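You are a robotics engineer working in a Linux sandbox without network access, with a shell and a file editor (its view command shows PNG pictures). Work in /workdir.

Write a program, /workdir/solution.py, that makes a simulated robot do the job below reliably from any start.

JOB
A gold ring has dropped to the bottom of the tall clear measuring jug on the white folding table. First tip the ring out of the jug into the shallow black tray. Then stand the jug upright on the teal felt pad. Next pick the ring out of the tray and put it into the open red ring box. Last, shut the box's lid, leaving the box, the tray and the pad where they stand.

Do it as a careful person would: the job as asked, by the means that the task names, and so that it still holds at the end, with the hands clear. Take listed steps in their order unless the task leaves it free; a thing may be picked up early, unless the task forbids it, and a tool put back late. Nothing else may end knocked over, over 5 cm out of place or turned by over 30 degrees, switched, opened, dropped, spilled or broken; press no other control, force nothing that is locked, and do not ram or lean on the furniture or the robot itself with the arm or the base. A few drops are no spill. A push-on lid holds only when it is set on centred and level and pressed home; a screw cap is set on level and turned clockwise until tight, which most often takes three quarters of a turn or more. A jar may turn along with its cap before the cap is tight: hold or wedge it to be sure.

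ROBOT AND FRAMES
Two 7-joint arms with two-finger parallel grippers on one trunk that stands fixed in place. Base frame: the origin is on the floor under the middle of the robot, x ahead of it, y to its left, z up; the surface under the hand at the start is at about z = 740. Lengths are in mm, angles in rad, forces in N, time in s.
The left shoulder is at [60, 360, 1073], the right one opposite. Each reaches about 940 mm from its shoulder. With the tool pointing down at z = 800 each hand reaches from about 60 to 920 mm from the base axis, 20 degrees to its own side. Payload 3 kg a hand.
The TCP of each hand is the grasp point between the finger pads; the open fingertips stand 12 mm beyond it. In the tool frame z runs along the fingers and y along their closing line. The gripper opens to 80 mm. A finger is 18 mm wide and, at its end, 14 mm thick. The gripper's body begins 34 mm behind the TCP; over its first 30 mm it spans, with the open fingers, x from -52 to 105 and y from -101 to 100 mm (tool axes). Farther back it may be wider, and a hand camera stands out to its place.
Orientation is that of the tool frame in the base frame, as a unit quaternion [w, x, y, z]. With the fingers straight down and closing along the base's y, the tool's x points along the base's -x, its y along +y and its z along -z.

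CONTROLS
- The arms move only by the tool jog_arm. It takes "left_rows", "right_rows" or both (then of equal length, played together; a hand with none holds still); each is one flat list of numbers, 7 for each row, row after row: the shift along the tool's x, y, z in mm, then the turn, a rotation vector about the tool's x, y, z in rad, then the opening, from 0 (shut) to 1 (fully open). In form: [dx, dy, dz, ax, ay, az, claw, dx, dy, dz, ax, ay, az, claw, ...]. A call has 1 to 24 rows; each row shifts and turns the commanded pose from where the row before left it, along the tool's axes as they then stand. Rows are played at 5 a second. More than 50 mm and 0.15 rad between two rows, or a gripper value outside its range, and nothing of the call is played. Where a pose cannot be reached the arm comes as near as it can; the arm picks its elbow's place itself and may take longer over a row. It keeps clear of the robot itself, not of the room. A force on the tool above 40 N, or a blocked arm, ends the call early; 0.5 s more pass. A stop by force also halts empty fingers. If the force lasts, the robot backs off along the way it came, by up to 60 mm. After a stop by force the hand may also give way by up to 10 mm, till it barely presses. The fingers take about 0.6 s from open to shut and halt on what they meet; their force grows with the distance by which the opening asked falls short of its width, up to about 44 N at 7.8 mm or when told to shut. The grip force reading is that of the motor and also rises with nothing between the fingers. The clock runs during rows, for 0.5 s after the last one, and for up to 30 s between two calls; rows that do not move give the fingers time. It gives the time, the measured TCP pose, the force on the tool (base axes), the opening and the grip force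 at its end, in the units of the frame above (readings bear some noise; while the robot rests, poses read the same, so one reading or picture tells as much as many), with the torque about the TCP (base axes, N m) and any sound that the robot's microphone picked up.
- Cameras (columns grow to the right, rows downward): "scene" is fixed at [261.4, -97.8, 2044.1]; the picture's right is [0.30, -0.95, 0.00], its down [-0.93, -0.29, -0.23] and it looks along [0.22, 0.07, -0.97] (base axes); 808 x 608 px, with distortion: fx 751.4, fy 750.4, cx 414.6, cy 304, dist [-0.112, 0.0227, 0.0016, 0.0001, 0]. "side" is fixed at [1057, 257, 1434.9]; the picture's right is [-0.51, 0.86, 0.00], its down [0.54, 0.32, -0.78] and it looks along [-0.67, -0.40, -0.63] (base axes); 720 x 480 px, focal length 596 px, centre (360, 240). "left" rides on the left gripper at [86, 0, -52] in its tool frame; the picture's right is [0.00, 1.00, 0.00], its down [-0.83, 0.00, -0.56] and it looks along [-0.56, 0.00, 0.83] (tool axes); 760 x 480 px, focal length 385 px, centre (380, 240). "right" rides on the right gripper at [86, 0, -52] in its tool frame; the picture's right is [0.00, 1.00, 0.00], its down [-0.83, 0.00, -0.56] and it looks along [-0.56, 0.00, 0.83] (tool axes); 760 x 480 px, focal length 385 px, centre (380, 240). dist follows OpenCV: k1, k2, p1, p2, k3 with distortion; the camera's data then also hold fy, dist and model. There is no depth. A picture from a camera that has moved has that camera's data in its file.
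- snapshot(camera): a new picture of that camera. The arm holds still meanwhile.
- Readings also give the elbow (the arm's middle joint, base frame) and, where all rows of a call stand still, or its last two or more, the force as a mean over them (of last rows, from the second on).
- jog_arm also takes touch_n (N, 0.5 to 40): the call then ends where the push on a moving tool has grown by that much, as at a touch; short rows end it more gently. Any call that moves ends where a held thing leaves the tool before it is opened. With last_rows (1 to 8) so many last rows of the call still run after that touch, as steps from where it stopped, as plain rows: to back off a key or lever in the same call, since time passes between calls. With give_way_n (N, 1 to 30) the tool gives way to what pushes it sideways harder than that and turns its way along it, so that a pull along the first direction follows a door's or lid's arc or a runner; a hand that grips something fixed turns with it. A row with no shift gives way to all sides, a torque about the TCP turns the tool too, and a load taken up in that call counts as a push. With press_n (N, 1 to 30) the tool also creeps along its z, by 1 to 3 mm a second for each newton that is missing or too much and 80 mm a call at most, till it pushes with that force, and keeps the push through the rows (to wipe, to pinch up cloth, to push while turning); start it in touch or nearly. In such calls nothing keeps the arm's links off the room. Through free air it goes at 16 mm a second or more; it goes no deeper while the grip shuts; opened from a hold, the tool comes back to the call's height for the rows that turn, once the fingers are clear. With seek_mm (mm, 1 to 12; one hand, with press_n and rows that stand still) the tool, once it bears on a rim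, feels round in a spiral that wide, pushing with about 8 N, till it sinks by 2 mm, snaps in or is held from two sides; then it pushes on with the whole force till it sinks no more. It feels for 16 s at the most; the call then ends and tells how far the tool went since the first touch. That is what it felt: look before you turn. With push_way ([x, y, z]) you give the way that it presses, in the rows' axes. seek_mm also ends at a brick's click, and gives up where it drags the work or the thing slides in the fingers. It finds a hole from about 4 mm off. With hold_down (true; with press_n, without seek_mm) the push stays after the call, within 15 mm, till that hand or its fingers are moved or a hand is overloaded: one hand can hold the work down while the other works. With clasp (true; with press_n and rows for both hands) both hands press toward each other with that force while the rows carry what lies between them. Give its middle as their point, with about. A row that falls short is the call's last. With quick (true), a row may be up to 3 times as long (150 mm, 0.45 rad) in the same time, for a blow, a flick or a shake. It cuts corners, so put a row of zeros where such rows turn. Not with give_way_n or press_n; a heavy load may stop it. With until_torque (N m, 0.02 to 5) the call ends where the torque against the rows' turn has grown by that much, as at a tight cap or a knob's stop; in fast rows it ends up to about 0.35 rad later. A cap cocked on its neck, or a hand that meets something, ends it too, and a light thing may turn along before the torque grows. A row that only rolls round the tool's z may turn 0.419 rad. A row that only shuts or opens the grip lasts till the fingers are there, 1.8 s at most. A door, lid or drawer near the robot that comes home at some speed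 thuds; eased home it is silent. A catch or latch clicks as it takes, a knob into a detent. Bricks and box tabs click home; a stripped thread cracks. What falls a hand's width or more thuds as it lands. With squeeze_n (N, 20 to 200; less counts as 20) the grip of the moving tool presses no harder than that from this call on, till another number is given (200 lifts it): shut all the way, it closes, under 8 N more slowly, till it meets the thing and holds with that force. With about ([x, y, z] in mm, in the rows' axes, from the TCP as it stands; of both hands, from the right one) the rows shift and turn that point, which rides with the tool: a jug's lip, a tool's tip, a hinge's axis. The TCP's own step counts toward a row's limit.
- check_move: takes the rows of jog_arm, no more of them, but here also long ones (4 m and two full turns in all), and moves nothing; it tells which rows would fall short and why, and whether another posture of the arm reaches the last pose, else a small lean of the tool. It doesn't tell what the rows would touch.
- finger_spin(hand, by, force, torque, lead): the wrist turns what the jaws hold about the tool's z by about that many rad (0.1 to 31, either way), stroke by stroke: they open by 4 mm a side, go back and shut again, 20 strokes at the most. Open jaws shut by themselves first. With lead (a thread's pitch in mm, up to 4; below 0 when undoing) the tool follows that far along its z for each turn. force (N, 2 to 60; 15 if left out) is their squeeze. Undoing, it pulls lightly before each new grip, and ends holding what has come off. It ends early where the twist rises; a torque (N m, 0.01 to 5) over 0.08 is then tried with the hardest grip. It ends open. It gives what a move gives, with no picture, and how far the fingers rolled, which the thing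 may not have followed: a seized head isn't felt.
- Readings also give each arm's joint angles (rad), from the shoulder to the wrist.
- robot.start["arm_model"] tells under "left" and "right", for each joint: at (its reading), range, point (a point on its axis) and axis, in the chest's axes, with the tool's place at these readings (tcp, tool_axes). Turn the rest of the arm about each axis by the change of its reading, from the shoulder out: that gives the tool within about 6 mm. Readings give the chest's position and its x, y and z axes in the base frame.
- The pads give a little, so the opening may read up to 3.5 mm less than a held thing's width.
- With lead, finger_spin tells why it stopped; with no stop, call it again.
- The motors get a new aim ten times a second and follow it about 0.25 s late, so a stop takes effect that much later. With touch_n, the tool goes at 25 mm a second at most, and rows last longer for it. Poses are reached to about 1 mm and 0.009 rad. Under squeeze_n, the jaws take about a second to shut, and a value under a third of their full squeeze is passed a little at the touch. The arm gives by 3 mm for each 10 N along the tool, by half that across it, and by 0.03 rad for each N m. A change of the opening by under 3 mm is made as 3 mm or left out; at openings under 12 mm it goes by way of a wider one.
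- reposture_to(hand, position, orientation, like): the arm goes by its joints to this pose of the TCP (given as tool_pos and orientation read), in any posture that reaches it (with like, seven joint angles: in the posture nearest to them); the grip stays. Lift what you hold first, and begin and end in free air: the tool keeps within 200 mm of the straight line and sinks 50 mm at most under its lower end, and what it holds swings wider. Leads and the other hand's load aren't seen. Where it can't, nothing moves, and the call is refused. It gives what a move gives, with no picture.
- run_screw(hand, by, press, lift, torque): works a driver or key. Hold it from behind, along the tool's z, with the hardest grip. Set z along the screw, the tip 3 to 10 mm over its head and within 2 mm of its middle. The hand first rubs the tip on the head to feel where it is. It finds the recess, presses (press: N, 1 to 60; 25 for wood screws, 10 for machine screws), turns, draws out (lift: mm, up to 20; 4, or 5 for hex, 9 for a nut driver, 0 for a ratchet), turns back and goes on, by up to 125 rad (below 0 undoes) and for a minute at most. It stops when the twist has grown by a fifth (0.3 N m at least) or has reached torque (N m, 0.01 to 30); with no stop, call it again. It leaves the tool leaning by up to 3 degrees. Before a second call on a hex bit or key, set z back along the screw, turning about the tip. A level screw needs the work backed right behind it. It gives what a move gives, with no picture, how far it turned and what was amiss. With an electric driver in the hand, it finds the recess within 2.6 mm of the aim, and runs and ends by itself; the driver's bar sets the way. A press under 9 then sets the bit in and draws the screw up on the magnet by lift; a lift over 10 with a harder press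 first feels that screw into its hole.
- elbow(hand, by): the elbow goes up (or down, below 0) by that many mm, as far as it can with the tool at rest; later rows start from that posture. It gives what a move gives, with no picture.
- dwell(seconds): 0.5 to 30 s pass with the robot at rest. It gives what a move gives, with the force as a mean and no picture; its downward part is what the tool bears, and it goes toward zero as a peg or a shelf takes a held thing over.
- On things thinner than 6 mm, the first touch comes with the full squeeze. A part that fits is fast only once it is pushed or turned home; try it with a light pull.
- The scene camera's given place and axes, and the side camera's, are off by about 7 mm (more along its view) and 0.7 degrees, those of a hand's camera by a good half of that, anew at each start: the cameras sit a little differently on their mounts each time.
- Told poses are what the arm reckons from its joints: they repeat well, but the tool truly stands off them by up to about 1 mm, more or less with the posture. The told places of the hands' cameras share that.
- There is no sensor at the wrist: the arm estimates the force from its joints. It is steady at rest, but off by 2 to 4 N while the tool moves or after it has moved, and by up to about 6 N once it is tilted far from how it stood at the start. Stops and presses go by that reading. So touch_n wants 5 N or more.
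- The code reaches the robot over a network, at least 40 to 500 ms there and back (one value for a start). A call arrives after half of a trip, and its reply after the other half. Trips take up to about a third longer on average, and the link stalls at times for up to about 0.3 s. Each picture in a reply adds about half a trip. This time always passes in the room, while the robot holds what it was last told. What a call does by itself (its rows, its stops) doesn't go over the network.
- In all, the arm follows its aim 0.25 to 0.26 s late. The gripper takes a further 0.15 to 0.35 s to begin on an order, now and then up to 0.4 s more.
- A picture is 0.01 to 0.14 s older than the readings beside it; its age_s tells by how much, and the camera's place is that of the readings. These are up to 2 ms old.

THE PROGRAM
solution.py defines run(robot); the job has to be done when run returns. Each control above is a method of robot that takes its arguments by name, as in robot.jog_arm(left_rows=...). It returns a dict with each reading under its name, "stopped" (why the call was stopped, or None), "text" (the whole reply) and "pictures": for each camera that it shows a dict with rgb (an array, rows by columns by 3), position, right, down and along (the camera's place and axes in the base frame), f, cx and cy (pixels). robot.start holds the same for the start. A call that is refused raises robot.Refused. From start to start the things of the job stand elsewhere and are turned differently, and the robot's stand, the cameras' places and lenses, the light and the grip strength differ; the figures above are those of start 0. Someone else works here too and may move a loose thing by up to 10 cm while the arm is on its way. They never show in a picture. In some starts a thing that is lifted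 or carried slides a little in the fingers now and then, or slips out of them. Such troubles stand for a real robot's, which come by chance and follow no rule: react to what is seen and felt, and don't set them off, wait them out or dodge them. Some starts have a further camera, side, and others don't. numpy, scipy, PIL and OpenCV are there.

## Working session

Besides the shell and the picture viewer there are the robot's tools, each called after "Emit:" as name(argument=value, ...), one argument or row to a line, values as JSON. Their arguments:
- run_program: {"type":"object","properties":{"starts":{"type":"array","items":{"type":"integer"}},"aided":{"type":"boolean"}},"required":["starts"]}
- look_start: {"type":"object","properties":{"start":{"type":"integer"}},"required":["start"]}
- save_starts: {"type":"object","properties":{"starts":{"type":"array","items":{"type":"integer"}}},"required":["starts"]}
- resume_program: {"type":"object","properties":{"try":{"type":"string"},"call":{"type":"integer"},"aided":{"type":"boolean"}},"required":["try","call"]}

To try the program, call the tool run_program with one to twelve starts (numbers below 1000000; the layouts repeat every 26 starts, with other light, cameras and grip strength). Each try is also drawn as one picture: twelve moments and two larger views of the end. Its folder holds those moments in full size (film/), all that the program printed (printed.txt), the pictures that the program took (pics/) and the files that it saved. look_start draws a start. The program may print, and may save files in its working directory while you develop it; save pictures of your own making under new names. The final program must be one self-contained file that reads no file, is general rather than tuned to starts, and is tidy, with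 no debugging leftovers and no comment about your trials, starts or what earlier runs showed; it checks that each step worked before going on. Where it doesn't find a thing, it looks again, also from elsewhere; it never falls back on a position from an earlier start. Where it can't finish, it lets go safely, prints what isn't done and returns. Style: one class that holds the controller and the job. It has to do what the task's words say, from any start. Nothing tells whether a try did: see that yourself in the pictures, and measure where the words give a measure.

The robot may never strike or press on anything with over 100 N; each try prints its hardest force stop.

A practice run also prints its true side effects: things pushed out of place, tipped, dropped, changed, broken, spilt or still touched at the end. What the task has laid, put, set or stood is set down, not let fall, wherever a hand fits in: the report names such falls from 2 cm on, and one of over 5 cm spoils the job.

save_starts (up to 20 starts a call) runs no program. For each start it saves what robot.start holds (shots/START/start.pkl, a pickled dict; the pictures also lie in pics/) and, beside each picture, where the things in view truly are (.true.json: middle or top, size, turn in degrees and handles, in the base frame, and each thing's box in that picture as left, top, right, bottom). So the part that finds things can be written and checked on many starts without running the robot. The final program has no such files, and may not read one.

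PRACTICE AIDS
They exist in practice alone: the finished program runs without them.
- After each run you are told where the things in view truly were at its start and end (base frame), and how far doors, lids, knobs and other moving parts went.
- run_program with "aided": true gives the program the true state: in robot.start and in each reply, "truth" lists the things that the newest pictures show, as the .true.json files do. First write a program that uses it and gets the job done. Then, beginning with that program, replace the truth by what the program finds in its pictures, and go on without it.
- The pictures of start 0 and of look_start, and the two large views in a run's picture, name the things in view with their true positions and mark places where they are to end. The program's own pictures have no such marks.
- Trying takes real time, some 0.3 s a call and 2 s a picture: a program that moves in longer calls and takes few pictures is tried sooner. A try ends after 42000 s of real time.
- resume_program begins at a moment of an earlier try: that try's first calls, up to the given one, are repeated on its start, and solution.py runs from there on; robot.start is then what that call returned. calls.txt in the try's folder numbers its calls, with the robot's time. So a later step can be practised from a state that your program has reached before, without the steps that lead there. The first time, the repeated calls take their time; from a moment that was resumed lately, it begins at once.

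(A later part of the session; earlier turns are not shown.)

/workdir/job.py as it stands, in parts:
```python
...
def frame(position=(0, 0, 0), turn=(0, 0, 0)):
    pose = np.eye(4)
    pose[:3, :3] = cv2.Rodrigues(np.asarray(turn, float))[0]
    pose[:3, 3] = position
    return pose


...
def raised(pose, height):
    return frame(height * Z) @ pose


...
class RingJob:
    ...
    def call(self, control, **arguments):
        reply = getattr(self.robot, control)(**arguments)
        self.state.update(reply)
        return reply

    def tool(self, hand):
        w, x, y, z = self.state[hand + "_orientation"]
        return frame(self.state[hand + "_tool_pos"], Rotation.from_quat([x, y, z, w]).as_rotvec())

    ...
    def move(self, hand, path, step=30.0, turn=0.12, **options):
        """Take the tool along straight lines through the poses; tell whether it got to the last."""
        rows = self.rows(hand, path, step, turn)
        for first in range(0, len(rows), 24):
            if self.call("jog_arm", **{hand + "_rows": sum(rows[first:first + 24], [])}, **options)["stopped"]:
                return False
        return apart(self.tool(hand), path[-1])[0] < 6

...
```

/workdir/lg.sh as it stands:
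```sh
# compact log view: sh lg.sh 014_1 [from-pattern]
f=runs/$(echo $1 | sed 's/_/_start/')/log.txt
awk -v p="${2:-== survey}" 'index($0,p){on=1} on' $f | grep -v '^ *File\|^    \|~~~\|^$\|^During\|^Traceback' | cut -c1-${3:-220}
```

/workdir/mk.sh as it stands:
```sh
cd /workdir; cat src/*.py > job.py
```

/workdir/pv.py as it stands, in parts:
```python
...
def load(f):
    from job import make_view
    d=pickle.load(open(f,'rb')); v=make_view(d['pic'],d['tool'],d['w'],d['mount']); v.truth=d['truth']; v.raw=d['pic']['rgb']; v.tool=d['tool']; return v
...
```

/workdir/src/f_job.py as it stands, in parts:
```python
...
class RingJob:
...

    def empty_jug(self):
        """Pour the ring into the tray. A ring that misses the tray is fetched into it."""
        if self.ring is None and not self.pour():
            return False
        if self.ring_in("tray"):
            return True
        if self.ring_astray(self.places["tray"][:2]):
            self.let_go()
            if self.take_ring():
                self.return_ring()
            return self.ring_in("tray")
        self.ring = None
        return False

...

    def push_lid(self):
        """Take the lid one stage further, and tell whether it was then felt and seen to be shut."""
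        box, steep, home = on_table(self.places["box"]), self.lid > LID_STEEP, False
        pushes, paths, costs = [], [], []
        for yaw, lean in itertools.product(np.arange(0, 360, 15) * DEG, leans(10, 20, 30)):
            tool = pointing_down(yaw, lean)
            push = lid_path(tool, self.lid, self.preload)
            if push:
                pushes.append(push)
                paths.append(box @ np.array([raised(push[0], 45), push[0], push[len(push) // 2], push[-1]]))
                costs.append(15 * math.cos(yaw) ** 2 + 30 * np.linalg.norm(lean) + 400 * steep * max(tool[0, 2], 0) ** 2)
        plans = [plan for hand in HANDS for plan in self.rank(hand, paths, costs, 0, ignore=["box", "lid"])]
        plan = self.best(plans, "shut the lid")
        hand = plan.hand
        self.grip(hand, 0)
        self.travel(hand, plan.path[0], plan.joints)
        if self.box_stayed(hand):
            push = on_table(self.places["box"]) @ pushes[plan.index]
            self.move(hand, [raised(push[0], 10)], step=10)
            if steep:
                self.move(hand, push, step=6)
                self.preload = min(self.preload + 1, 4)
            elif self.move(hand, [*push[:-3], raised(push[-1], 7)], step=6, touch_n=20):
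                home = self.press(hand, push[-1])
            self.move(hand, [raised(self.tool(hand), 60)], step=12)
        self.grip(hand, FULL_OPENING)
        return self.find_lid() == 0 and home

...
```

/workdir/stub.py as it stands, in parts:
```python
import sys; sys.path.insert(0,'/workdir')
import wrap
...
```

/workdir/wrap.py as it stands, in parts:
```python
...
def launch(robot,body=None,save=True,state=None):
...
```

```bash
cd /workdir && sed -i 's/return self.find_lid() == 0 and home/return self.find_lid() < 20 * DEG and home/' src/f_job.py && sh mk.sh && cat > sm.py <<'EOF'
"""compact summary of runs: python3 sm.py 019"""
import sys,glob,re,pickle,numpy as np
sys.path.insert(0,'/workdir')
for pre in sys.argv[1:]:
  for d in sorted(glob.glob(f'runs/{pre}_start*'),key=lambda d:int(d.split('start')[1])):
    s=int(d.split('start')[1]); L=open(d+'/log.txt').read().split('\n'); out=[]; held=False; on=False
    for l in L:
        m=re.match(r'\s*== (\w+) (\S+) t=(\d+).*call=(\d+)',l)
        if m:
            on=True; t=m[3]
            if m[2]!='True' and m[1]!='push_lid' : out.append(f'{m[1]}:{m[2]}@{m[4]}')
            if m[1]=='push_lid': out.append('L')
            if m[1]=='empty_jug' and m[2]=='True':
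                try:
                    J,T=pickle.load(open(f'{d}/s{m[4]}.pkl','rb')); r=J['ring']; p=J['places']['tray']; v=r.middle[:2]-p[:2]; c,si=np.cos(p[2]),np.sin(p[2])
                    out.append(f"ring({c*v[0]+si*v[1]:.0f},{-si*v[0]+c*v[1]:.0f}){'' if r.flat else 'UP'}")
                except Exception as e: pass
        elif 'REFUSED' in l: out.append('REF@'+l.split()[0])
        elif 'STOP' in l and 'changed by as much' not in l: out.append('STOP@'+l.split()[0]+':'+l.split('STOP')[1][-45:])
        elif 'SHORT' in l: out.append('short@'+l.split()[0])
        elif 'Error' in l: out.append(l[:150])
        m=re.match(r'\s*v\d+ (\w+) ([\d.]+) err \[(.*)\]',l)
        if m and on:
            e=np.array(m[3].split(','),float)
            if float(m[2])<0.55 or 4<np.abs(e[:2]).max()<200: out.append(f'{m[1]}?{m[2]}/{np.abs(e[:2]).max():.0f}')
        for k in('tray','pad'):
            m=re.search(k+r'(\[[^\]]*\])',l)
            if m and l[0].isdigit(): out.append(f'{k}{m[1]}@{l.split()[0]}')
    print(s,f'L{s%26}',*out,f't={t}',open(d+'/printed.txt').read().strip().replace('\n','|')[-200:])
EOF
python3 sm.py 016; cat stub.py | head -3; diff stub.py solution.py
```

```text
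import sys; sys.path.insert(0,'/workdir')
import wrap
def run(robot): wrap.launch(robot)Traceback (most recent call last):
  File "/workdir/sm.py", line 29, in <module>
    print(s,f'L{s%26}',*out,f't={t}',open(d+'/printed.txt').read().strip().replace('\n','|')[-200:])
                                 ^
NameError: name 't' is not defined
```

Emit:
run_program(
  starts=[46,47,48,49,50,51,52,53,54,55,56,68],
  aided=true,
)

```text
start 46: the program ran to its end; ended at 562 s after 302 calls; force stops 0; side effects: none; picture: runs/019_start46/film.png
truly, at the start (base frame, mm): measuring jug middle [680.0, 115.0, 800.0], turned -90.0 degrees; parts tray middle [580.0, -311.0, 752.0], turned 88.0 degrees; felt sleeve middle [545.0, 100.0, 743.0], turned -90.0 degrees; ring middle [677.0, 130.0, 748.0], turned -90.0 degrees; ring box middle [814.0, 55.0, 754.0], turned 135.0 degrees; ring box lid middle [782.0, 23.0, 798.0], turned to 100.0 degrees (shut 0.0, open 100.0)
truly, at the end (base frame, mm): measuring jug middle [544.0, 85.0, 806.0], turned -105.0 degrees; parts tray middle [580.0, -311.0, 752.0], turned 88.0 degrees; felt sleeve middle [545.0, 100.0, 743.0], turned -90.0 degrees; ring middle [654.0, -296.0, 744.0], turned -18.0 degrees; ring box middle [814.0, 55.0, 754.0], turned 135.0 degrees; ring box lid middle [782.0, 23.0, 798.0], turned to 100.0 degrees (shut 0.0, open 100.0)
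truly, parts that move: ring box lid turns from 0 (shut) to 100 (open) degrees: 100 at the start, 100 to 100 on the way, 100 at the end; powder compact lid turns from 0 (shut) to 115 (open) degrees: -0 at the start, -0 to -0 on the way, -0 at the end
Held up: there is no clear way to pick up the ring
Held up: there is no clear way to pick up the ring
Held up: there is no clear way to pick up the ring
Not done: put the ring into the box; shut the lid; see that the jug still stands on the pad

start 47: the program ran to its end; ended at 241 s after 99 calls; force stops 0; side effects: none; picture: runs/019_start47/film.png
truly, at the start (base frame, mm): measuring jug middle [630.0, 165.0, 800.0], turned -90.0 degrees; parts tray middle [544.0, -55.0, 752.0], turned 138.0 degrees; felt sleeve middle [495.0, 150.0, 743.0], turned -90.0 degrees; ring middle [627.0, 180.0, 748.0], turned -90.0 degrees; ring box middle [803.0, 108.0, 754.0], turned -20.0 degrees; ring box lid middle [819.0, 150.0, 798.0], turned to 100.0 degrees (shut 0.0, open 100.0)
truly, at the end (base frame, mm): measuring jug middle [489.0, 151.0, 806.0], turned -28.0 degrees; parts tray middle [544.0, -55.0, 752.0], turned 138.0 degrees; felt sleeve middle [495.0, 149.0, 743.0], turned -90.0 degrees; ring middle [808.0, 109.0, 755.0], turned -97.0 degrees; ring box middle [801.0, 108.0, 754.0], turned -22.0 degrees; ring box lid middle [804.0, 116.0, 793.0], turned to 32.3 degrees (shut 0.0, open 100.0); foundation bottle cap middle [900.0, 55.0, 828.0], turned -90.0 degrees; suede bag middle [906.0, -91.0, 879.0], turned -150.0 degrees; foundation bottle middle [900.0, 55.0, 787.0], turned -90.0 degrees; perfume bottle cap middle [1020.0, 38.0, 827.0], turned -80.0 degrees; open wax tin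 middle [820.0, 215.0, 747.0], turned -90.0 degrees; perfume bottle middle [1020.0, 38.0, 785.0], turned -80.0 degrees; wax sponge middle [920.0, 225.0, 753.0]; round bag middle [880.0, -235.0, 829.0], turned -80.0 degrees; powder compact lid middle [1039.0, 130.0, 755.0], turned to -0.0 degrees (shut 0.0, open 115.0); powder compact middle [1040.0, 130.0, 745.0], turned -70.0 degrees
truly, parts that move: ring box lid turns from 0 (shut) to 100 (open) degrees: 100 at the start, 32.3 to 100 on the way, 32.3 at the end; powder compact lid turns from 0 (shut) to 115 (open) degrees: -0 at the start, -0 to -0 on the way, -0 at the end
EXC error("OpenCV(4.12.0) /io/opencv/modules/imgproc/src/imgwarp.cpp:1703: error: (-215:Assertion failed

start 48: the program ran to its end; ended at 262 s after 120 calls; force stops 0; side effects: none; picture: runs/019_start48/film.png
truly, at the start (base frame, mm): measuring jug middle [580.0, 165.0, 800.0], turned -90.0 degrees; parts tray middle [506.0, -93.0, 752.0], turned 125.0 degrees; felt sleeve middle [445.0, 150.0, 743.0], turned -90.0 degrees; ring middle [577.0, 180.0, 748.0], turned -90.0 degrees; ring box middle [673.0, 10.0, 754.0], turned -142.0 degrees; ring box lid middle [701.0, -26.0, 798.0], turned to 100.0 degrees (shut 0.0, open 100.0); suede bag middle [856.0, -91.0, 879.0], turned -150.0 degrees; round bag middle [830.0, -236.0, 829.0], turned -80.0 degrees; open wax tin middle [770.0, 215.0, 747.0], turned -90.0 degrees; foundation bottle cap middle [850.0, 55.0, 828.0], turned -90.0 degrees; polishing cloth middle [705.0, -363.0, 741.0], its own corners [[633.0, -163.0, 741.0], [650.0, -560.0, 742.0], [768.0, -561.0, 741.0], [751.0, -164.0, 741.0]], 100% lying open; foundation bottle middle [850.0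, 55.0, 787.0], turned -90.0 degrees
truly, at the end (base frame, mm): measuring jug middle [453.0, 138.0, 806.0], turned -60.0 degrees; parts tray middle [506.0, -93.0, 752.0], turned 125.0 degrees; felt sleeve middle [445.0, 150.0, 743.0], turned -90.0 degrees; ring middle [672.0, 13.0, 755.0], turned 127.0 degrees; ring box middle [674.0, 10.0, 754.0], turned -142.0 degrees; ring box lid middle [673.0, 10.0, 777.0], turned to -0.0 degrees (shut 0.0, open 100.0)
truly, parts that move: ring box lid turns from 0 (shut) to 100 (open) degrees: 100 at the start, -0 to 100 on the way, -0 at the end; powder compact lid turns from 0 (shut) to 115 (open) degrees: -0 at the start, -0 to -0 on the way, -0 at the end
The job is done.

start 49: the program ran to its end; ended at 215 s after 115 calls; force stops 0; side effects: none; picture: runs/019_start49/film.png
truly, at the start (base frame, mm): measuring jug middle [680.0, 115.0, 800.0], turned -90.0 degrees; parts tray middle [599.0, -164.0, 752.0], turned 53.0 degrees; felt sleeve middle [545.0, 100.0, 743.0], turned -90.0 degrees; ring middle [677.0, 130.0, 748.0], turned -90.0 degrees; ring box middle [819.0, 74.0, 754.0], turned -51.0 degrees; ring box lid middle [854.0, 102.0, 798.0], turned to 100.0 degrees (shut 0.0, open 100.0)
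truly, at the end (base frame, mm): measuring jug middle [542.0, 82.0, 806.0], turned -105.0 degrees; parts tray middle [599.0, -164.0, 752.0], turned 53.0 degrees; felt sleeve middle [545.0, 100.0, 743.0], turned -90.0 degrees; ring middle [815.0, 73.0, 755.0], turned 57.0 degrees; ring box middle [818.0, 74.0, 754.0], turned -51.0 degrees; ring box lid middle [818.0, 74.0, 777.0], turned to -0.0 degrees (shut 0.0, open 100.0)
truly, parts that move: ring box lid turns from 0 (shut) to 100 (open) degrees: 100 at the start, -0 to 100 on the way, -0 at the end; powder compact lid turns from 0 (shut) to 115 (open) degrees: -0 at the start, -0 to -0 on the way, -0 at the end
The job is done.

start 50: the program ran to its end; ended at 564 s after 284 calls; force stops 0; side effects: table ring on the floor; picture: runs/019_start50/film.png
truly, at the start (base frame, mm): measuring jug middle [630.0, 115.0, 800.0], turned -90.0 degrees; parts tray middle [544.0, -111.0, 752.0], turned -60.0 degrees; felt sleeve middle [495.0, 100.0, 743.0], turned -90.0 degrees; ring middle [627.0, 130.0, 748.0], turned -90.0 degrees; ring box middle [712.0, -95.0, 754.0], turned 178.0 degrees; ring box lid middle [710.0, -140.0, 798.0], turned to 100.0 degrees (shut 0.0, open 100.0); open wax tin middle [820.0, 165.0, 747.0], turned -90.0 degrees; foundation bottle cap middle [900.0, 5.0, 828.0], turned -90.0 degrees; wax sponge middle [920.0, 175.0, 753.0]
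truly, at the end (base frame, mm): measuring jug middle [501.0, 88.0, 806.0], turned -60.0 degrees; parts tray middle [544.0, -111.0, 752.0], turned -60.0 degrees; felt sleeve middle [495.0, 100.0, 743.0], turned -90.0 degrees; ring middle [-251.0, -649.0, 4.0], turned -53.0 degrees; ring box middle [712.0, -95.0, 754.0], turned 178.0 degrees; ring box lid middle [710.0, -140.0, 798.0], turned to 100.0 degrees (shut 0.0, open 100.0)
truly, parts that move: ring box lid turns from 0 (shut) to 100 (open) degrees: 100 at the start, 100 to 100 on the way, 100 at the end; powder compact lid turns from 0 (shut) to 115 (open) degrees: -0 at the start, -0 to -0 on the way, -0 at the end
Held up: there is no clear way to lay the ring flat
Held up: there is no clear way to lay the ring flat
Held up: there is no clear way to lay the ring flat
Not done: put the ring into the box; shut the lid; see that the jug still stands on the pad

start 51: the program ran to its end; ended at 254 s after 118 calls; force stops 0; side effects: none; picture: runs/019_start51/film.png
truly, at the start (base frame, mm): measuring jug middle [630.0, 165.0, 800.0], turned -90.0 degrees; parts tray middle [533.0, -59.0, 752.0], turned 122.0 degrees; felt sleeve middle [498.0, 176.0, 743.0], turned -180.0 degrees; ring middle [627.0, 180.0, 748.0], turned -90.0 degrees; ring box middle [701.0, -122.0, 754.0], turned -73.0 degrees; ring box lid middle [744.0, -109.0, 798.0], turned to 100.0 degrees (shut 0.0, open 100.0); open wax tin middle [820.0, 215.0, 747.0], turned -90.0 degrees; foundation bottle cap middle [900.0, 55.0, 828.0], turned -90.0 degrees; foundation bottle middle [900.0, 55.0, 787.0], turned -90.0 degrees; wax sponge middle [920.0, 225.0, 753.0]
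truly, at the end (base frame, mm): measuring jug middle [505.0, 160.0, 806.0], turned -60.0 degrees; parts tray middle [533.0, -59.0, 752.0], turned 122.0 degrees; felt sleeve middle [498.0, 176.0, 743.0], turned -180.0 degrees; ring middle [703.0, -122.0, 755.0], turned 24.0 degrees; ring box middle [702.0, -122.0, 754.0], turned -74.0 degrees; ring box lid middle [702.0, -123.0, 777.0], turned to -0.0 degrees (shut 0.0, open 100.0)
truly, parts that move: ring box lid turns from 0 (shut) to 100 (open) degrees: 100 at the start, -0 to 100 on the way, -0 at the end; powder compact lid turns from 0 (shut) to 115 (open) degrees: -0 at the start, -0 to -0 on the way, -0 at the end
The job is done.

start 52: the program ran to its end; ended at 288 s after 146 calls; force stops 0; side effects: none; picture: runs/019_start52/film.png
truly, at the start (base frame, mm): measuring jug middle [630.0, 115.0, 800.0], turned -90.0 degrees; parts tray middle [536.0, -158.0, 752.0], turned -162.0 degrees; felt sleeve middle [495.0, 100.0, 743.0], turned -90.0 degrees; ring middle [627.0, 130.0, 748.0], turned -90.0 degrees; ring box middle [727.0, -148.0, 754.0], turned -61.0 degrees; ring box lid middle [766.0, -126.0, 798.0], turned to 100.0 degrees (shut 0.0, open 100.0); open wax tin middle [820.0, 165.0, 747.0], turned -90.0 degrees; polishing cloth middle [755.0, -413.0, 741.0], its own corners [[683.0, -213.0, 741.0], [700.0, -610.0, 742.0], [818.0, -611.0, 741.0], [801.0, -214.0, 741.0]], 100% lying open; foundation bottle cap middle [900.0, 5.0, 828.0], turned -90.0 degrees
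truly, at the end (base frame, mm): measuring jug middle [481.0, 85.0, 806.0], turned -135.0 degrees; parts tray middle [536.0, -158.0, 752.0], turned -162.0 degrees; felt sleeve middle [495.0, 100.0, 743.0], turned -90.0 degrees; ring middle [726.0, -148.0, 755.0], turned -1.0 degrees; ring box middle [726.0, -148.0, 754.0], turned -62.0 degrees; ring box lid middle [726.0, -148.0, 777.0], turned to -0.0 degrees (shut 0.0, open 100.0); tall chest second right drawer middle [430.0, 984.0, 1011.0], slid to 0.0 (shut 0.0, open 281.0)
truly, parts that move: ring box lid turns from 0 (shut) to 100 (open) degrees: 100 at the start, -0 to 100 on the way, -0 at the end; tall chest second right drawer slides from 0 (shut) to 281 (open) mm: 0 at the start, 0 to 0 on the way, 0 at the end; powder compact lid turns from 0 (shut) to 115 (open) degrees: -0 at the start, -0 to -0 on the way, -0 at the end
The job is done.

start 53: the program ran to its end; ended at 234 s after 124 calls; force stops 0; side effects: none; picture: runs/019_start53/film.png
truly, at the start (base frame, mm): measuring jug middle [680.0, 115.0, 800.0], turned -90.0 degrees; parts tray middle [583.0, -333.0, 752.0], turned -43.0 degrees; felt sleeve middle [545.0, 100.0, 743.0], turned -90.0 degrees; ring middle [677.0, 130.0, 748.0], turned -90.0 degrees; ring box middle [762.0, -54.0, 754.0], turned 156.0 degrees; ring box lid middle [744.0, -95.0, 798.0], turned to 100.0 degrees (shut 0.0, open 100.0); open wax tin middle [870.0, 165.0, 747.0], turned -90.0 degrees
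truly, at the end (base frame, mm): measuring jug middle [529.0, 103.0, 806.0], turned 165.0 degrees; parts tray middle [583.0, -333.0, 752.0], turned -43.0 degrees; felt sleeve middle [545.0, 100.0, 743.0], turned -90.0 degrees; ring middle [763.0, -52.0, 755.0], turned -113.0 degrees; ring box middle [760.0, -56.0, 754.0], turned 156.0 degrees; ring box lid middle [761.0, -56.0, 777.0], turned to -0.0 degrees (shut 0.0, open 100.0)
truly, parts that move: ring box lid turns from 0 (shut) to 100 (open) degrees: 100 at the start, -0 to 100 on the way, -0 at the end; powder compact lid turns from 0 (shut) to 115 (open) degrees: -0 at the start, -0 to -0 on the way, -0 at the end
The job is done.

start 54: the program ran to its end; ended at 251 s after 123 calls; force stops 0; side effects: none; picture: runs/019_start54/film.png
truly, at the start (base frame, mm): measuring jug middle [630.0, 115.0, 800.0], turned -90.0 degrees; parts tray middle [500.0, -227.0, 752.0], turned 98.0 degrees; felt sleeve middle [495.0, 100.0, 743.0], turned -90.0 degrees; ring middle [627.0, 130.0, 748.0], turned -90.0 degrees; ring box middle [711.0, -111.0, 754.0], turned 15.0 degrees; ring box lid middle [699.0, -67.0, 798.0], turned to 100.0 degrees (shut 0.0, open 100.0); polishing cloth middle [755.0, -413.0, 741.0], its own corners [[683.0, -213.0, 741.0], [700.0, -610.0, 742.0], [818.0, -611.0, 741.0], [801.0, -214.0, 741.0]], 100% lying open; round bag middle [880.0, -286.0, 829.0], turned -80.0 degrees; open wax tin middle [820.0, 165.0, 747.0], turned -90.0 degrees; suede bag middle [906.0, -141.0, 879.0], turned -150.0 degrees
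truly, at the end (base frame, mm): measuring jug middle [479.0, 99.0, 806.0], turned 180.0 degrees; parts tray middle [500.0, -227.0, 752.0], turned 98.0 degrees; felt sleeve middle [495.0, 100.0, 743.0], turned -90.0 degrees; ring middle [715.0, -111.0, 755.0], turned -107.0 degrees; ring box middle [711.0, -110.0, 754.0], turned 16.0 degrees; ring box lid middle [711.0, -110.0, 777.0], turned to -0.0 degrees (shut 0.0, open 100.0)
truly, parts that move: ring box lid turns from 0 (shut) to 100 (open) degrees: 100 at the start, -0 to 100 on the way, -0 at the end; powder compact lid turns from 0 (shut) to 115 (open) degrees: -0 at the start, -0 to -0 on the way, -0 at the end
The job is done.

start 55: the program ran to its end; ended at 268 s after 120 calls; force stops 0; side effects: none; picture: runs/019_start55/film.png
truly, at the start (base frame, mm): measuring jug middle [580.0, 165.0, 800.0], turned -90.0 degrees; parts tray middle [544.0, -183.0, 752.0], turned 83.0 degrees; felt sleeve middle [445.0, 150.0, 743.0], turned -90.0 degrees; ring middle [577.0, 180.0, 748.0], turned -90.0 degrees; ring box middle [624.0, 16.0, 754.0], turned -73.0 degrees; ring box lid middle [667.0, 29.0, 798.0], turned to 100.0 degrees (shut 0.0, open 100.0); polishing cloth middle [705.0, -363.0, 741.0], its own corners [[633.0, -163.0, 741.0], [650.0, -560.0, 742.0], [769.0, -561.0, 741.0], [751.0, -164.0, 741.0]], 100% lying open; round bag middle [830.0, -235.0, 829.0], turned -80.0 degrees; suede bag middle [856.0, -91.0, 879.0], turned -150.0 degrees; open wax tin middle [770.0, 215.0, 747.0], turned -90.0 degrees
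truly, at the end (base frame, mm): measuring jug middle [447.0, 134.0, 806.0], turned -90.0 degrees; parts tray middle [544.0, -183.0, 752.0], turned 83.0 degrees; felt sleeve middle [445.0, 150.0, 743.0], turned -90.0 degrees; ring middle [629.0, 15.0, 756.0], turned 111.0 degrees; ring box middle [627.0, 15.0, 754.0], turned -73.0 degrees; ring box lid middle [626.0, 15.0, 777.0], turned to -0.0 degrees (shut 0.0, open 100.0)
truly, parts that move: ring box lid turns from 0 (shut) to 100 (open) degrees: 100 at the start, -0 to 100 on the way, -0 at the end; powder compact lid turns from 0 (shut) to 115 (open) degrees: -0 at the start, -0 to -0 on the way, -0 at the end
The job is done.

start 56: the program ran to its end; ended at 281 s after 126 calls; force stops 0; side effects: none; picture: runs/019_start56/film.png
truly, at the start (base frame, mm): measuring jug middle [630.0, 65.0, 800.0], turned -90.0 degrees; parts tray middle [561.0, -260.0, 752.0], turned 109.0 degrees; felt sleeve middle [484.0, 107.0, 743.0], turned 165.0 degrees; ring middle [627.0, 80.0, 748.0], turned -90.0 degrees; ring box middle [787.0, -35.0, 754.0], turned -90.0 degrees; ring box lid middle [832.0, -35.0, 798.0], turned to 100.0 degrees (shut 0.0, open 100.0); open wax tin middle [820.0, 115.0, 747.0], turned -90.0 degrees; suede bag middle [906.0, -191.0, 879.0], turned -150.0 degrees; foundation bottle cap middle [900.0, -45.0, 828.0], turned -90.0 degrees
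truly, at the end (base frame, mm): measuring jug middle [486.0, 97.0, 806.0], turned -75.0 degrees; parts tray middle [561.0, -260.0, 752.0], turned 109.0 degrees; felt sleeve middle [484.0, 107.0, 743.0], turned 165.0 degrees; ring middle [784.0, -32.0, 756.0], turned 119.0 degrees; ring box middle [786.0, -34.0, 754.0], turned -90.0 degrees; ring box lid middle [786.0, -34.0, 777.0], turned to -0.0 degrees (shut 0.0, open 100.0)
truly, parts that move: ring box lid turns from 0 (shut) to 100 (open) degrees: 100 at the start, -0 to 100 on the way, -0 at the end; powder compact lid turns from 0 (shut) to 115 (open) degrees: -0 at the start, -0 to -0 on the way, -0 at the end
The job is done.

start 68: the program ran to its end; ended at 261 s after 131 calls; force stops 0; side effects: none; picture: runs/019_start68/film.png
truly, at the start (base frame, mm): measuring jug middle [430.0, 115.0, 800.0], turned -90.0 degrees; parts tray middle [314.0, -87.0, 752.0], turned 160.0 degrees; felt sleeve middle [286.0, 127.0, 743.0], turned 12.0 degrees; ring middle [427.0, 130.0, 748.0], turned -90.0 degrees; ring box middle [703.0, 79.0, 754.0], turned 88.0 degrees; ring box lid middle [658.0, 80.0, 798.0], turned to 100.0 degrees (shut 0.0, open 100.0); suede bag middle [706.0, -141.0, 879.0], turned -150.0 degrees; round bag middle [680.0, -285.0, 829.0], turned -80.0 degrees; foundation bottle cap middle [700.0, 5.0, 828.0], turned -90.0 degrees; foundation bottle middle [700.0, 5.0, 787.0], turned -90.0 degrees; open wax tin middle [620.0, 165.0, 747.0], turned -90.0 degrees; wax sponge middle [720.0, 175.0, 753.0]; polishing cloth middle [555.0, -413.0, 741.0], its own corners [[483.0, -213.0, 741.0], [500.0, -610.0, 742.0], [619.0, -611.0, 741.0], [601.0, -214.0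, 741.0]], 100% lying open; perfume bottle cap middle [820.0, -12.0, 827.0], turned -80.0 degrees; perfume bottle middle [820.0, -12.0, 785.0], turned -80.0 degrees
truly, at the end (base frame, mm): measuring jug middle [300.0, 121.0, 806.0], turned -30.0 degrees; parts tray middle [314.0, -87.0, 752.0], turned 160.0 degrees; felt sleeve middle [286.0, 127.0, 743.0], turned 12.0 degrees; ring middle [704.0, 78.0, 755.0], turned -8.0 degrees; ring box middle [703.0, 79.0, 754.0], turned 88.0 degrees; ring box lid middle [703.0, 79.0, 777.0], turned to -0.0 degrees (shut 0.0, open 100.0); leather lotion bottle cap middle [550.0, -840.0, 843.0], turned -90.0 degrees
truly, parts that move: ring box lid turns from 0 (shut) to 100 (open) degrees: 100 at the start, -0 to 100 on the way, -0 at the end; powder compact lid turns from 0 (shut) to 115 (open) degrees: -0 at the start, -0 to -0 on the way, -0 at the end
The job is done.
```

```bash
cd /workdir && python3 sm.py 019 | cut -c1-420; sh lg.sh 019_46 "== take_jug" 200 | head -32; tail -12 runs/019_start47/log.txt | cut -c1-200
```

```text
46 L20 STOP@41: left the tool; the commanded pose is now the empty_jug:False@41 take_jug:False@49 empty_jug:False@49 tray?0.66/6 ring(-10,16) REF@99 REF@100 STOP@101:tool; the commanded pose is now the measured  box?0.39/14 box_ring:False@118 jug?0.42/284 jug?0.53/2 jug?0.33/164 jug?0.46/410 jug?0.51/4 jug?0.48/542 pad?0.38/3 pad?0.34/24 pad?0.33/3 tray?0.50/8 tray?0.49/621 tray?0.37/33 tray?0.43/211 box?0.34/609 box
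47 L21 ring(-12,-12) jug?0.54/1 t=207 EXC error("OpenCV(4.12.0) /io/opencv/modules/imgproc/src/imgwarp.cpp:1703: error: (-215:Assertion failed
48 L22 ring(1,31) L L t=252 The job is done.
49 L23 ring(-8,14) L L t=207 The job is done.
50 L24 ring(19,6) STOP@80: left the tool; the commanded pose is now the box_ring:False@91 jug?0.45/175 jug?0.43/1 jug?0.64/8 jug?0.44/204 jug?0.63/4 jug?0.54/515 pad?0.25/332 tray?0.53/2 tray?0.44/202 box?0.25/539 box?0.31/231 box?0.34/191 jug?0.50/2 jug?0.43/114 jug?0.47/4 jug?0.62/7 jug?0.44/211 jug?0.71/6 jug?0.45/531 pad?0.24/331 tray?0.46/202 box?0.23/535 box?0.33/229 box?0.38/14 box?0.34/31 box?0.34/31 box?0.34
51 L25 ring(5,-20) L L t=244 The job is done.
52 L0 STOP@42:left the tool; the commanded pose is now the  empty_jug:False@42 jug?0.53/2 take_jug:False@50 empty_jug:False@50 take_jug:False@56 empty_jug:False@56 ring(18,0) jug?0.62/4 L L t=279 The job is done.
53 L1 ring(8,-11) L L t=227 The job is done.
54 L2 ring(7,-9) jug?0.72/4 L L t=243 The job is done.
55 L3 ring(-11,-4) L L t=257 The job is done.
56 L4 ring(17,13) L shut_lid:False@98 L L jug?0.54/3 t=271 The job is done.
68 L16 ring(45,29) L L shut_lid:False@114 L t=252 The job is done.
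   == take_jug True t=68 cpu=17 call=39
   plan tip the jug over the tray: right #12 gap 43 score 71
41 70s jog r [666.8, -29.5, 900.2] w 0.0 Fz -0.1 jug[674, 72, 800, -92, 0] ring[674, 104, 761, -62, 114] STOP stopped in row 7 (right hand): the held thing left the tool; the commanded pose is now the
   == empty_jug False t=70 cpu=17 call=41
42 72s jog r [667.0, -29.9, 900.0] w 66.4 Fz -0.3 ring[696, 109, 747, -88, 175]
43 73s jog r [666.5, -58.3, 964.0] w 66.4 Fz 0.6
   plan take the jug: right #12 gap 28 score 58 q [0.3, 0.6, 0.2, 1.7, 0.6, 0.7, -1.5]
44 75s jog r [666.5, -58.1, 964.2] w 66.4 Fz 1.0
45 76s rep r [681.0, 4.3, 905.3] w 66.4 Fz -0.8
46 80s rep l [681.1, 219.0, 1078.9] w 79.9 Fz -1.2
   v12 jug 0.66 err [1.2, 3.4, 0.5]
49 85s rep l [379.8, 560.7, 1150.1] w 79.9 Fz -1.5
   == take_jug False t=85 cpu=19 call=49
   == empty_jug False t=85 cpu=19 call=49
   plan take the jug: right #12 gap 25 score 54 q [0.2, 0.6, 0.2, 1.8, 0.6, 0.6, -1.6]
50 87s jog r [681.0, 4.1, 905.2] w 66.4 Fz -1.3
51 88s rep r [670.2, -37.6, 905.0] w 66.4 Fz 0.2
52 92s rep l [675.6, 176.2, 1079.2] w 79.9 Fz -1.1
   v13 jug 0.65 err [1.2, 1.8, 0.2]
55 97s rep l [379.4, 560.1, 1150.5] w 79.9 Fz -0.3
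56 102s jog r [671.9, -5.0, 845.9] w 66.4 Fz -1.0
57 103s jog r [671.9, -5.0, 845.7] w 21.8 Fz -1.0
   == take_jug True t=103 cpu=22 call=57
   plan tip the jug over the tray: right #10 gap 41 score 70
59 109s jog r [543.6, -441.4, 960.1] w 21.8 Fz -1.2 jug[549, -421, 872, -104, 46] ring[565, -431, 801, -113, 133]
60 110s jog r [537.8, -461.6, 963.3] w 21.8 Fz -2.1 jug[542, -445, 874, -105, 48] ring[558, -458, 804, -114, 131]
61 113s rep l [575.8, -182.4, 1014.7] w 79.9 Fz -1.5
   v14 tray 0.77 err [1.6, 2.2, 0.1]
64 119s rep l [380.4, 559.8, 1149.9] w 79.9 Fz -1.6
65 121s jog r [565.7, -359.4, 932.2] w 21.8 Fz -1.6 jug[554, -405, 854, 36, 90] ring[548, -432, 795, 99, 4]
66 126s jog r [589.1, -273.1, 899.8] w 21.8 Fz -1.3 jug[568, -353, 860, 75, 123] ring[566, -327, 748, 115, 0]
67 129s jog r [540.7, -462.4, 962.1] w 21.8 Fz -1.5 jug[545, -445, 873, -104, 48]
  File "/workdir/job.py", line 357, in refine
    scores = np.array([agreement(view, field, kind, start + moves, lid, share) for start in starts])
                       ~~~~~~~~~^^^^^^^^^^^^^^^^^^^^^^^^^^^^^^^^^^^^^^^^^^^^^^
  File "/workdir/job.py", line 318, in agreement
    fit = (sample(field, here) * inward.conj() ** (2 if kind == "jug" else 1)).real
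           ~~~~~~^^^^^^^^^^^^^
  File "/workdir/job.py", line 185, in sample
    return cv2.remap(image[..., None].view(np.float32), where, None, cv2.INTER_LINEAR) @ (1, 1j)
           ~~~~~~~~~^^^^^^^^^^^^^^^^^^^^^^^^^^^^^^^^^^^^^^^^^^^^^^^^^^^^^^^^^^^^^^^^^^
cv2.error: OpenCV(4.12.0) /io/opencv/modules/imgproc/src/imgwarp.cpp:1703: error: (-215:Assertion failed) !_map1.empty() in function 'remap'
```

```bash
cd /workdir && sh lg.sh 019_50 "== take_jug" 200 | head -50
```

```text
   == take_jug True t=75 cpu=18 call=39
   plan tip the jug over the tray: right #16 gap 39 score 70
41 79s jog r [624.9, -244.7, 965.3] w 21.9 Fz -1.2 jug[614, -228, 875, -59, 49] ring[611, -236, 802, -83, 49]
42 83s rep l [466.2, -64.0, 1028.7] w 80.0 Fz -2.9
   v12 tray 0.75 err [2.4, -1.0, 0.0]
45 88s rep l [379.6, 560.0, 1149.8] w 80.0 Fz -1.2
46 91s jog r [570.5, -154.1, 930.5] w 21.9 Fz -1.6 jug[593, -195, 851, 106, 92] ring[614, -244, 801, -175, 98]
47 96s jog r [526.0, -75.3, 900.7] w 21.9 Fz -1.4 jug[566, -147, 858, 120, 124] ring[530, -102, 748, -15, 0]
48 99s jog r [624.4, -244.6, 963.7] w 21.9 Fz -1.6 jug[614, -228, 873, -59, 49]
49 103s rep l [467.5, -66.7, 1028.4] w 80.0 Fz -0.7
   v13 tray 0.75 err [2.4, -1.6, 0.0]
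   v13 rings [(0.92, 'F', [1.7, 3.2, 0.0])]
   == empty_jug True t=104 cpu=20 call=51
52 108s rep l [380.0, 560.1, 1150.2] w 80.0 Fz -1.4
   plan set the jug down: right #16 gap 45 score 71
54 112s jog r [539.6, 18.5, 895.2] w 21.9 Fz 0.1 jug[500, 85, 845, -60, 4]
55 116s rep l [614.4, 311.1, 919.7] w 80.0 Fz -2.8
   v14 pad 0.70 err [0.0, -1.6, -0.2]
58 121s rep l [380.0, 560.5, 1150.2] w 80.0 Fz -0.6
59 122s jog r [540.4, 18.5, 871.7] w 21.9 Fz 1.2 jug[501, 86, 822, -60, 4]
60 124s jog r [539.9, 18.2, 850.9] w 21.9 Fz 0.6 jug[500, 88, 806, -60, 0] STOP stopped in row 8 (right hand): the force on the tool changed by as much as was asked; the 
61 125s jog r [540.4, 18.4, 850.9] w 21.9 Fz 2.0 STOP stopped in row 2 (right hand): the force on the tool changed by as much as was asked; the 
62 127s jog r [540.5, 18.5, 850.9] w 60.0 Fz 1.8
63 128s jog r [564.7, -24.9, 901.0] w 60.0 Fz 0.4
64 132s rep r [379.2, -560.0, 1150.5] w 60.0 Fz 0.7
65 136s rep l [450.5, 24.5, 1078.7] w 80.0 Fz -2.7
   v15 jug 0.57 err [2.3, 1.0, -0.2]
   v15 pad 0.66 err [0.2, 0.6, 0.0]
   == stand_jug True t=137 cpu=22 call=67
68 140s rep l [467.5, -158.4, 1028.8] w 80.0 Fz -1.9
   v16 tray 0.82 err [0.6, 1.4, 0.0]
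   v16 rings [(0.92, 'F', [1.4, 4.2, 0.0])]
   plan pick up the ring: right #145 gap 27 score 105 q [0.5, 0.4, -0.0, 2.3, -0.0, 0.5, -0.4]
71 150s jog r [380.0, -559.8, 1149.8] w 41.9 Fz 0.3
72 154s rep l [380.1, 560.5, 1150.1] w 80.0 Fz -1.8
73 157s rep r [531.4, -97.5, 813.8] w 41.9 Fz 0.5
   v17 rings [(0.91, 'F', [-0.1, 3.2, 0.0])]
76 160s jog r [530.4, -99.0, 783.1] w 41.9 Fz 0.7
77 162s jog r [529.7, -98.5, 758.8] w 41.9 Fz 1.5
78 164s jog r [529.7, -98.5, 758.9] w 19.7 Fz 1.5 ring[529, -101, 748, -9, 0]
79 165s jog r [530.0, -98.8, 813.7] w 19.7 Fz -0.2 ring[529, -102, 803, -9, 0]
   == take_ring True t=165 cpu=31 call=79
   plan bring the ring to the box: right #890 gap 17 score 34 q [0.6, 0.7, -0.1, 1.6, -0.4, 0.8, -1.0]
80 170s jog r [529.2, -98.5, 859.3] w 0.0 Fz -0.7 ring[481, -203, 753, -117, 156] STOP stopped in row 2 (right hand): the held thing left the tool; the commanded pose is now the
81 172s rep r [695.9, -48.8, 860.0] w 0.0 Fz 0.0 ring[-251, -649, 4, -53, 1] HEARD thud, thud
82 173s jog r [696.3, -49.0, 853.2] w 0.0 Fz 0.4
83 175s rep r [673.5, -22.7, 988.5] w 0.0 Fz -0.7
   v18 box 0.79 err [-0.8, 0.6, -0.0]
   v18 rings []
86 182s rep r [756.1, -171.9, 1058.6] w 0.0 Fz -0.3
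```

```bash
cd /workdir && sh lg.sh 019_46 "== stand_jug" 190 | head -48; sh lg.sh 019_52 "== take_jug" 190 | head -24
```

```text
   == stand_jug True t=163 cpu=26 call=85
86 166s rep r [536.0, -239.1, 1028.3] w 59.8 Fz -0.7
   v18 tray 0.80 err [-0.2, 1.4, 0.5]
   v18 rings [(0.89, 'F', [-2.9, -1.3, 0.0])]
   plan pick up the ring: left #39 gap 11 score 46 q [1.1, 1.2, -0.2, 1.0, -0.3, 0.6, -2.3]
89 172s jog l [380.4, 560.0, 1150.4] w 42.0 Fz -1.3
90 175s rep r [379.6, -560.0, 1150.1] w 59.8 Fz 1.1
91 179s rep l [560.6, -327.8, 816.3] w 42.0 Fz -0.5
   v19 rings [(0.92, 'F', [-1.9, -1.3, 0.0])]
94 181s jog l [562.1, -326.9, 786.1] w 42.0 Fz -0.2
95 183s jog l [562.2, -327.8, 760.9] w 42.0 Fz -0.8
96 185s jog l [562.3, -328.0, 762.3] w 19.3 Fz -2.3 ring[570, -329, 748, 97, 1]
97 187s jog l [561.8, -326.9, 815.8] w 19.3 Fz -2.8 ring[569, -329, 801, 98, 1]
   == take_ring True t=187 cpu=31 call=97
   plan bring the ring to the box: left #794 gap 10 score 31 q [0.3, 1.1, 0.0, 1.0, 0.1, 1.0, 0.7]
98 190s jog l [561.7, -326.6, 859.5] w 19.3 Fz -2.6 ring[569, -328, 845, 98, 1]
99 reposture_to REFUSED it found no way there; nothing moved [[807.95, 51.53, 860.0], [0.02, -0.2, 0.98, -0.09], [0.35, 1.07, 0.04, 0.97, 0.11, 0.98, 0.71]]
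100 reposture_to REFUSED it found no way there; nothing moved [[718.21, -145.14, 855.29], [0.12, 0.69, 0.71, 0.06], [0.68, 1.09, -0.02, 0.99, -0.12, 0.83, -0.79]]
101 192s rep l [638.3, -252.9, 858.5] w 0.0 Fz -1.4 ring[652, -297, 750, 2, 55] STOP stopped (left hand): the held thing left the tool; the commanded pose is now the measured 
102 194s rep l [718.6, -144.9, 855.5] w 0.0 Fz -1.2 ring[654, -296, 744, -18, 0]
103 196s rep l [808.1, 51.5, 860.5] w 0.0 Fz -1.8
104 197s jog l [808.6, 51.7, 853.3] w 0.0 Fz -1.3
105 200s rep l [792.7, 110.4, 988.6] w 0.0 Fz -2.0
   v20 box 0.79 err [1.0, 1.4, -0.5]
   v20 rings [(0.92, 'U', [126.3, 306.7, 19.6])]
108 203s rep l [770.1, 199.7, 1031.6] w 0.0 Fz -1.8
   v21 box 0.78 err [0.0, 3.0, -0.5]
   v21 rings []
111 208s rep l [379.9, 560.5, 1150.2] w 0.0 Fz -1.5
112 212s rep r [723.3, -9.3, 1049.8] w 59.8 Fz -1.2
   v22 box 0.39 err [-13.8, -13.0, 179.0]
115 217s rep r [378.9, -560.5, 1150.2] w 59.8 Fz 0.0
116 221s rep l [800.4, 130.6, 1058.7] w 0.0 Fz -0.9
   v23 box 0.78 err [1.8, 2.2, -0.5]
   v23 rings [(0.93, 'U', [125.6, 306.0, 19.6])]
   == box_ring False t=222 cpu=36 call=118
119 226s rep l [380.2, 560.1, 1150.0] w 0.0 Fz -1.5
120 229s rep r [579.9, -218.1, 1028.4] w 59.8 Fz -0.1
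   v24 tray 0.79 err [-0.2, 1.4, 0.7]
   v24 rings [(0.95, 'F', [-1.4, 4.2, 4.0])]
123 235s rep r [579.6, -410.4, 1098.8] w 59.8 Fz -0.3
   v25 tray 0.82 err [-1.2, 0.8, 0.5]
   v25 rings [(0.95, 'F', [-1.9, 5.1, 4.0])]
126 238s rep r [468.7, -456.5, 1064.4] w 59.8 Fz -1.1
   v26 tray 0.83 err [0.8, 2.8, 0.3]
   v26 rings []
129 243s rep r [380.1, -559.9, 1149.6] w 59.8 Fz -0.4
130 246s rep l [746.0, 16.4, 988.8] w 0.0 Fz -1.7
   == take_jug True t=72 cpu=18 call=40
   plan tip the jug over the tray: left #6 gap 39 score 67
42 74s jog l [587.7, -23.7, 903.8] w 0.0 Fz 1.1 jug[616, 52, 803, -94, 6] ring[623, 53, 750, -43, 169] STOP stopped in row 7 (left hand): the held thing left the tool; the commanded pose is 
   == empty_jug False t=74 cpu=18 call=42
43 75s jog l [587.7, -23.7, 903.9] w 66.3 Fz 1.0 jug[621, 57, 800, -98, 0] ring[626, 52, 747, -47, 175]
44 77s jog l [583.5, -65.1, 960.0] w 66.3 Fz -0.1
   plan take the jug: left #6 gap 39 score 67 q [0.8, 1.0, -0.1, 1.0, -0.5, 1.7, -0.8]
45 79s jog l [583.4, -65.0, 960.1] w 66.3 Fz 0.1
46 80s rep l [628.6, -12.6, 894.6] w 66.3 Fz 2.3
47 84s rep r [607.8, 114.3, 1221.8] w 80.0 Fz 0.1
   v12 jug 0.53 err [-1.3, -1.5, -75.5]
50 88s rep r [379.3, -560.4, 1150.3] w 80.0 Fz 1.1
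   == take_jug False t=88 cpu=21 call=50
   == empty_jug False t=88 cpu=21 call=50
   plan take the jug: left #6 gap 35 score 67 q [1.0, 0.2, -0.4, 2.4, -1.7, 0.5, -0.8]
51 90s jog l [628.7, -13.2, 894.6] w 66.3 Fz 2.4
52 94s rep l [479.9, 54.5, 894.2] w 66.3 Fz 1.5
53 98s rep r [665.0, -4.4, 1078.7] w 80.0 Fz 1.2
   v13 jug 0.62 err [0.5, 0.1, -1.4]
56 103s rep r [379.8, -560.2, 1150.7] w 80.0 Fz -0.1
   == take_jug False t=103 cpu=23 call=56
   == empty_jug False t=103 cpu=23 call=56
   plan take the jug: left #6 gap 35 score 67 q [0.9, 1.0, -0.1, 1.0, -0.5, 1.6, -0.8]
57 105s jog l [480.3, 54.4, 894.3] w 66.3 Fz 0.7
```

```bash
cd /workdir && grep -n "rings \[(" runs/019_start50/log.txt | cut -c1-160 | tail -12; sh lg.sh 019_56 "== box_ring" 170 | grep -v " rep " | head -32; sh lg.sh 019_68 "== push_lid" 170 | grep -v " rep "| head -16; sh lg.sh 019_47 "== box_ring" 170 | grep -v " rep "| head -12
```

```text
108:   v30 rings [(0.84, 'U', [1094.5, 394.9, 747.6])]
163:   v44 rings [(0.95, 'U', [962.0, 507.9, 759.6])]
169:   v46 rings [(0.79, 'U', [966.3, 469.5, 747.6])]
172:   v47 rings [(0.94, 'U', [965.8, 495.5, 747.6])]
174:   v48 rings [(0.89, 'U', [948.5, 523.0, 747.6]), (0.89, 'U', [1117.0, 359.0, 747.6]), (0.8, 'U', [1130.5, 291.0, 747.6])]
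191:   v55 rings [(0.87, 'U', [1124.5, 414.5, 747.6]), (0.86, 'U', [1136.5, 345.5, 747.6]), (0.81, 'U', [1205.5, 402.0, 747.6])]
195:   v57 rings [(0.81, 'U', [1149.6, 322.5, 747.6]), (0.8, 'U', [1128.5, 360.0, 747.6])]
252:   v72 rings [(0.88, 'U', [980.9, 526.6, 759.6])]
262:   v76 rings [(0.83, 'U', [977.3, 477.5, 747.6])]
265:   v77 rings [(0.94, 'U', [959.3, 494.5, 747.6])]
267:   v78 rings [(0.89, 'U', [949.0, 523.5, 747.6]), (0.89, 'U', [1117.0, 360.5, 747.6]), (0.85, 'U', [1130.0, 292.0, 747.6])]
269:   v79 rings [(0.84, 'U', [1094.0, 394.4, 747.6])]
   == box_ring True t=186 cpu=31 call=87
   plan shut the lid: right #516 gap 28 score 23 q [0.4, 1.1, 0.1, 0.8, 0.1, 0.8, 1.4]
88 191s jog r [706.0, -34.9, 988.5] w 0.0 Fz 0.6
   lid 100 v20 box 0.80 err [0.6, 0.0, -0.5]
92 200s jog r [839.6, -0.9, 851.4] w 0.0 Fz 1.7
93 204s jog r [788.1, -0.3, 839.9] w 0.0 Fz 3.6 lid[806, -34, 799, 52, 0]
94 205s jog r [788.6, -1.3, 897.9] w 0.0 Fz -0.3
95 207s jog r [788.8, -1.2, 898.4] w 79.8 Fz -0.1
   lid 0 v21 box 0.62 err [2.8, -3.0, -12.2]
   lid 45 v21 box 0.74 err [1.0, -0.8, 0.0]
   lid 60 v21 box 0.76 err [-1.2, -0.4, -0.5]
   == push_lid False t=214 cpu=35 call=98
   == shut_lid False t=214 cpu=35 call=98
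   plan shut the lid: right #533 gap 35 score 57 q [0.4, 1.0, 0.0, 0.9, 0.1, 1.0, 1.2]
99 219s jog r [717.6, 5.4, 988.6] w 0.0 Fz 2.2
   lid 60 v22 box 0.57 err [0.0, 0.8, 0.5]
103 227s jog r [811.9, -30.5, 854.5] w 0.0 Fz 1.4
104 230s jog r [783.8, -30.6, 829.8] w 0.0 Fz 1.2 lid[797, -35, 793, 32, 0]
105 231s jog r [783.3, -31.0, 889.3] w 0.0 Fz 0.0
106 233s jog r [783.5, -31.0, 889.6] w 79.4 Fz 0.1
   lid 0 v23 box 0.79 err [8.2, -2.6, 6.4]
   lid 15 v23 box 0.59 err [-1.0, -2.6, 0.0]
   lid 30 v23 box 0.82 err [-0.6, -0.6, 0.0]
   lid 45 v23 box 0.71 err [-2.4, -0.2, 0.0]
   == push_lid False t=240 cpu=39 call=109
   plan shut the lid: right #540 gap 37 score 61 q [0.5, 0.9, -0.1, 1.2, -0.2, 0.7, 1.3]
110 244s jog r [717.1, 6.2, 988.3] w 0.0 Fz 0.3
   lid 30 v24 box 0.58 err [2.0, 0.2, 1.0]
114 253s jog r [806.8, -33.4, 840.4] w 0.0 Fz 1.3
115 256s jog r [781.1, -33.6, 809.4] w 0.0 Fz 2.7 ring[783, -32, 756, 119, 0] lid[787, -35, 781, 8, 0]
116 259s jog r [782.0, -33.1, 802.2] w 0.0 Fz 5.1 ring[785, -32, 756, 119, 0] lid[787, -34, 777, 0, 0] STOP stopped in row 11 (right hand): the force on the tool changed 
117 261s jog r [782.0, -33.1, 802.1] w 0.0 Fz 6.3 STOP stopped in row 7 (right hand): the force on the tool changed by as much as was asked; the 
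   == push_lid False t=211 cpu=38 call=106
   plan shut the lid: left #159 gap 40 score 69 q [0.2, 0.6, 0.1, 1.8, 0.4, 0.7, -1.5]
107 216s jog l [633.6, 39.0, 988.4] w 0.0 Fz -2.0
   lid 15 v22 box 0.24 err [-5.0, -0.2, 1.5]
111 222s jog l [688.8, 79.8, 865.3] w 80.1 Fz -0.7
   lid 0 v23 box 0.74 err [-6.4, 1.8, 2.8]
   lid 15 v23 box 0.74 err [-4.4, 0.2, 5.8]
   lid 30 v23 box 0.75 err [-1.4, -1.2, 1.5]
   lid 45 v23 box 0.62 err [0.6, -2.0, 0.5]
   == push_lid False t=226 cpu=43 call=114
   == shut_lid False t=226 cpu=43 call=114
   plan shut the lid: left #159 gap 37 score 69 q [0.3, 0.6, 0.1, 1.8, 0.4, 0.7, -1.5]
115 232s jog l [627.6, 40.1, 988.3] w 0.0 Fz -1.3
   lid 30 v24 box 0.57 err [-1.0, 0.0, -0.8]
119 237s jog l [680.5, 80.9, 838.9] w 0.0 Fz 0.7
120 240s jog l [707.4, 79.7, 807.3] w 0.0 Fz 0.3 lid[702, 80, 782, 8, 0]
   == box_ring True t=207 cpu=28 call=87
   plan shut the lid: left #450 gap 44 score 77 q [0.3, 1.0, 0.0, 0.9, -0.0, 1.2, -0.1]
88 213s jog l [380.4, 559.6, 1150.2] w 0.0 Fz -1.1
   lid 100 v20 box 0.73 err [-0.6, 0.4, -1.4]
93 226s jog l [821.0, 154.0, 852.3] w 0.0 Fz -0.1
94 231s jog l [791.3, 87.2, 828.1] w 0.0 Fz 0.5 box[801, 108, 754, -22, 0] lid[804, 116, 793, 32, 0]
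95 233s jog l [791.6, 87.4, 887.6] w 0.0 Fz 0.0
96 235s jog l [791.8, 87.3, 887.7] w 79.4 Fz -0.4
cv2.error: OpenCV(4.12.0) /io/opencv/modules/imgproc/src/imgwarp.cpp:1703: error: (-215:Assertion failed) !_map1.empty() in function 'remap'
```

```bash
cd /workdir && python3 - <<'EOF'
import pickle,numpy as np
from scipy.spatial.transform import Rotation as R
for d,h in(('019_start50/s79','right'),('019_start46/s97','left')):
    J,T=pickle.load(open(f'runs/{d}.pkl','rb')); w,x,y,z=J['state'][h+'_orientation']; print(R.from_quat([x,y,z,w]).as_matrix().T.round(2).tolist(),J['state'][h+'_finger_force'],T['ring'])
EOF
cat > solution.py <<'EOF'
import sys; sys.path.insert(0,'/workdir')
import wrap,job
from job import *
def body(J):
    h='right'; J.asked[h]=0
    J.call('jog_arm',right_rows=[0.]*7,squeeze_n=20)
    J.call('jog_arm',right_rows=[0.]*14)
    P=J.tool(h)
    J.move(h,[raised(P,55)],step=12); J.call('dwell',seconds=4)
    J.move(h,[raised(P,100)])
    for i in range(3): J.call('dwell',seconds=.5)
    J.move(h,[frame((100,50,0))@raised(P,100)])
    for i in range(3): J.call('dwell',seconds=.5)
def run(robot): wrap.launch(robot,body,state='/workdir/runs/019_start50/s79.pkl')
EOF
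```

```text
[[-0.64, -0.76, -0.0], [-0.76, 0.64, 0.0], [-0.0, 0.0, -1.0]] 24.2 {'name': 'ring', 'centre': [529.0, -102.0, 803.0], 'size': [24.0, 26.0, 8.0], 'yaw': -9.0, 'tilt': 0, 'foot_top_z': [799.0, 806.0]}
[[0.82, -0.32, 0.47], [-0.36, -0.93, -0.0], [0.44, -0.17, -0.89]] 30.9 {'name': 'ring', 'centre': [569.0, -329.0, 801.0], 'size': [24.0, 26.0, 8.0], 'yaw': 98.0, 'tilt': 1, 'foot_top_z': [797.0, 805.0]}
```

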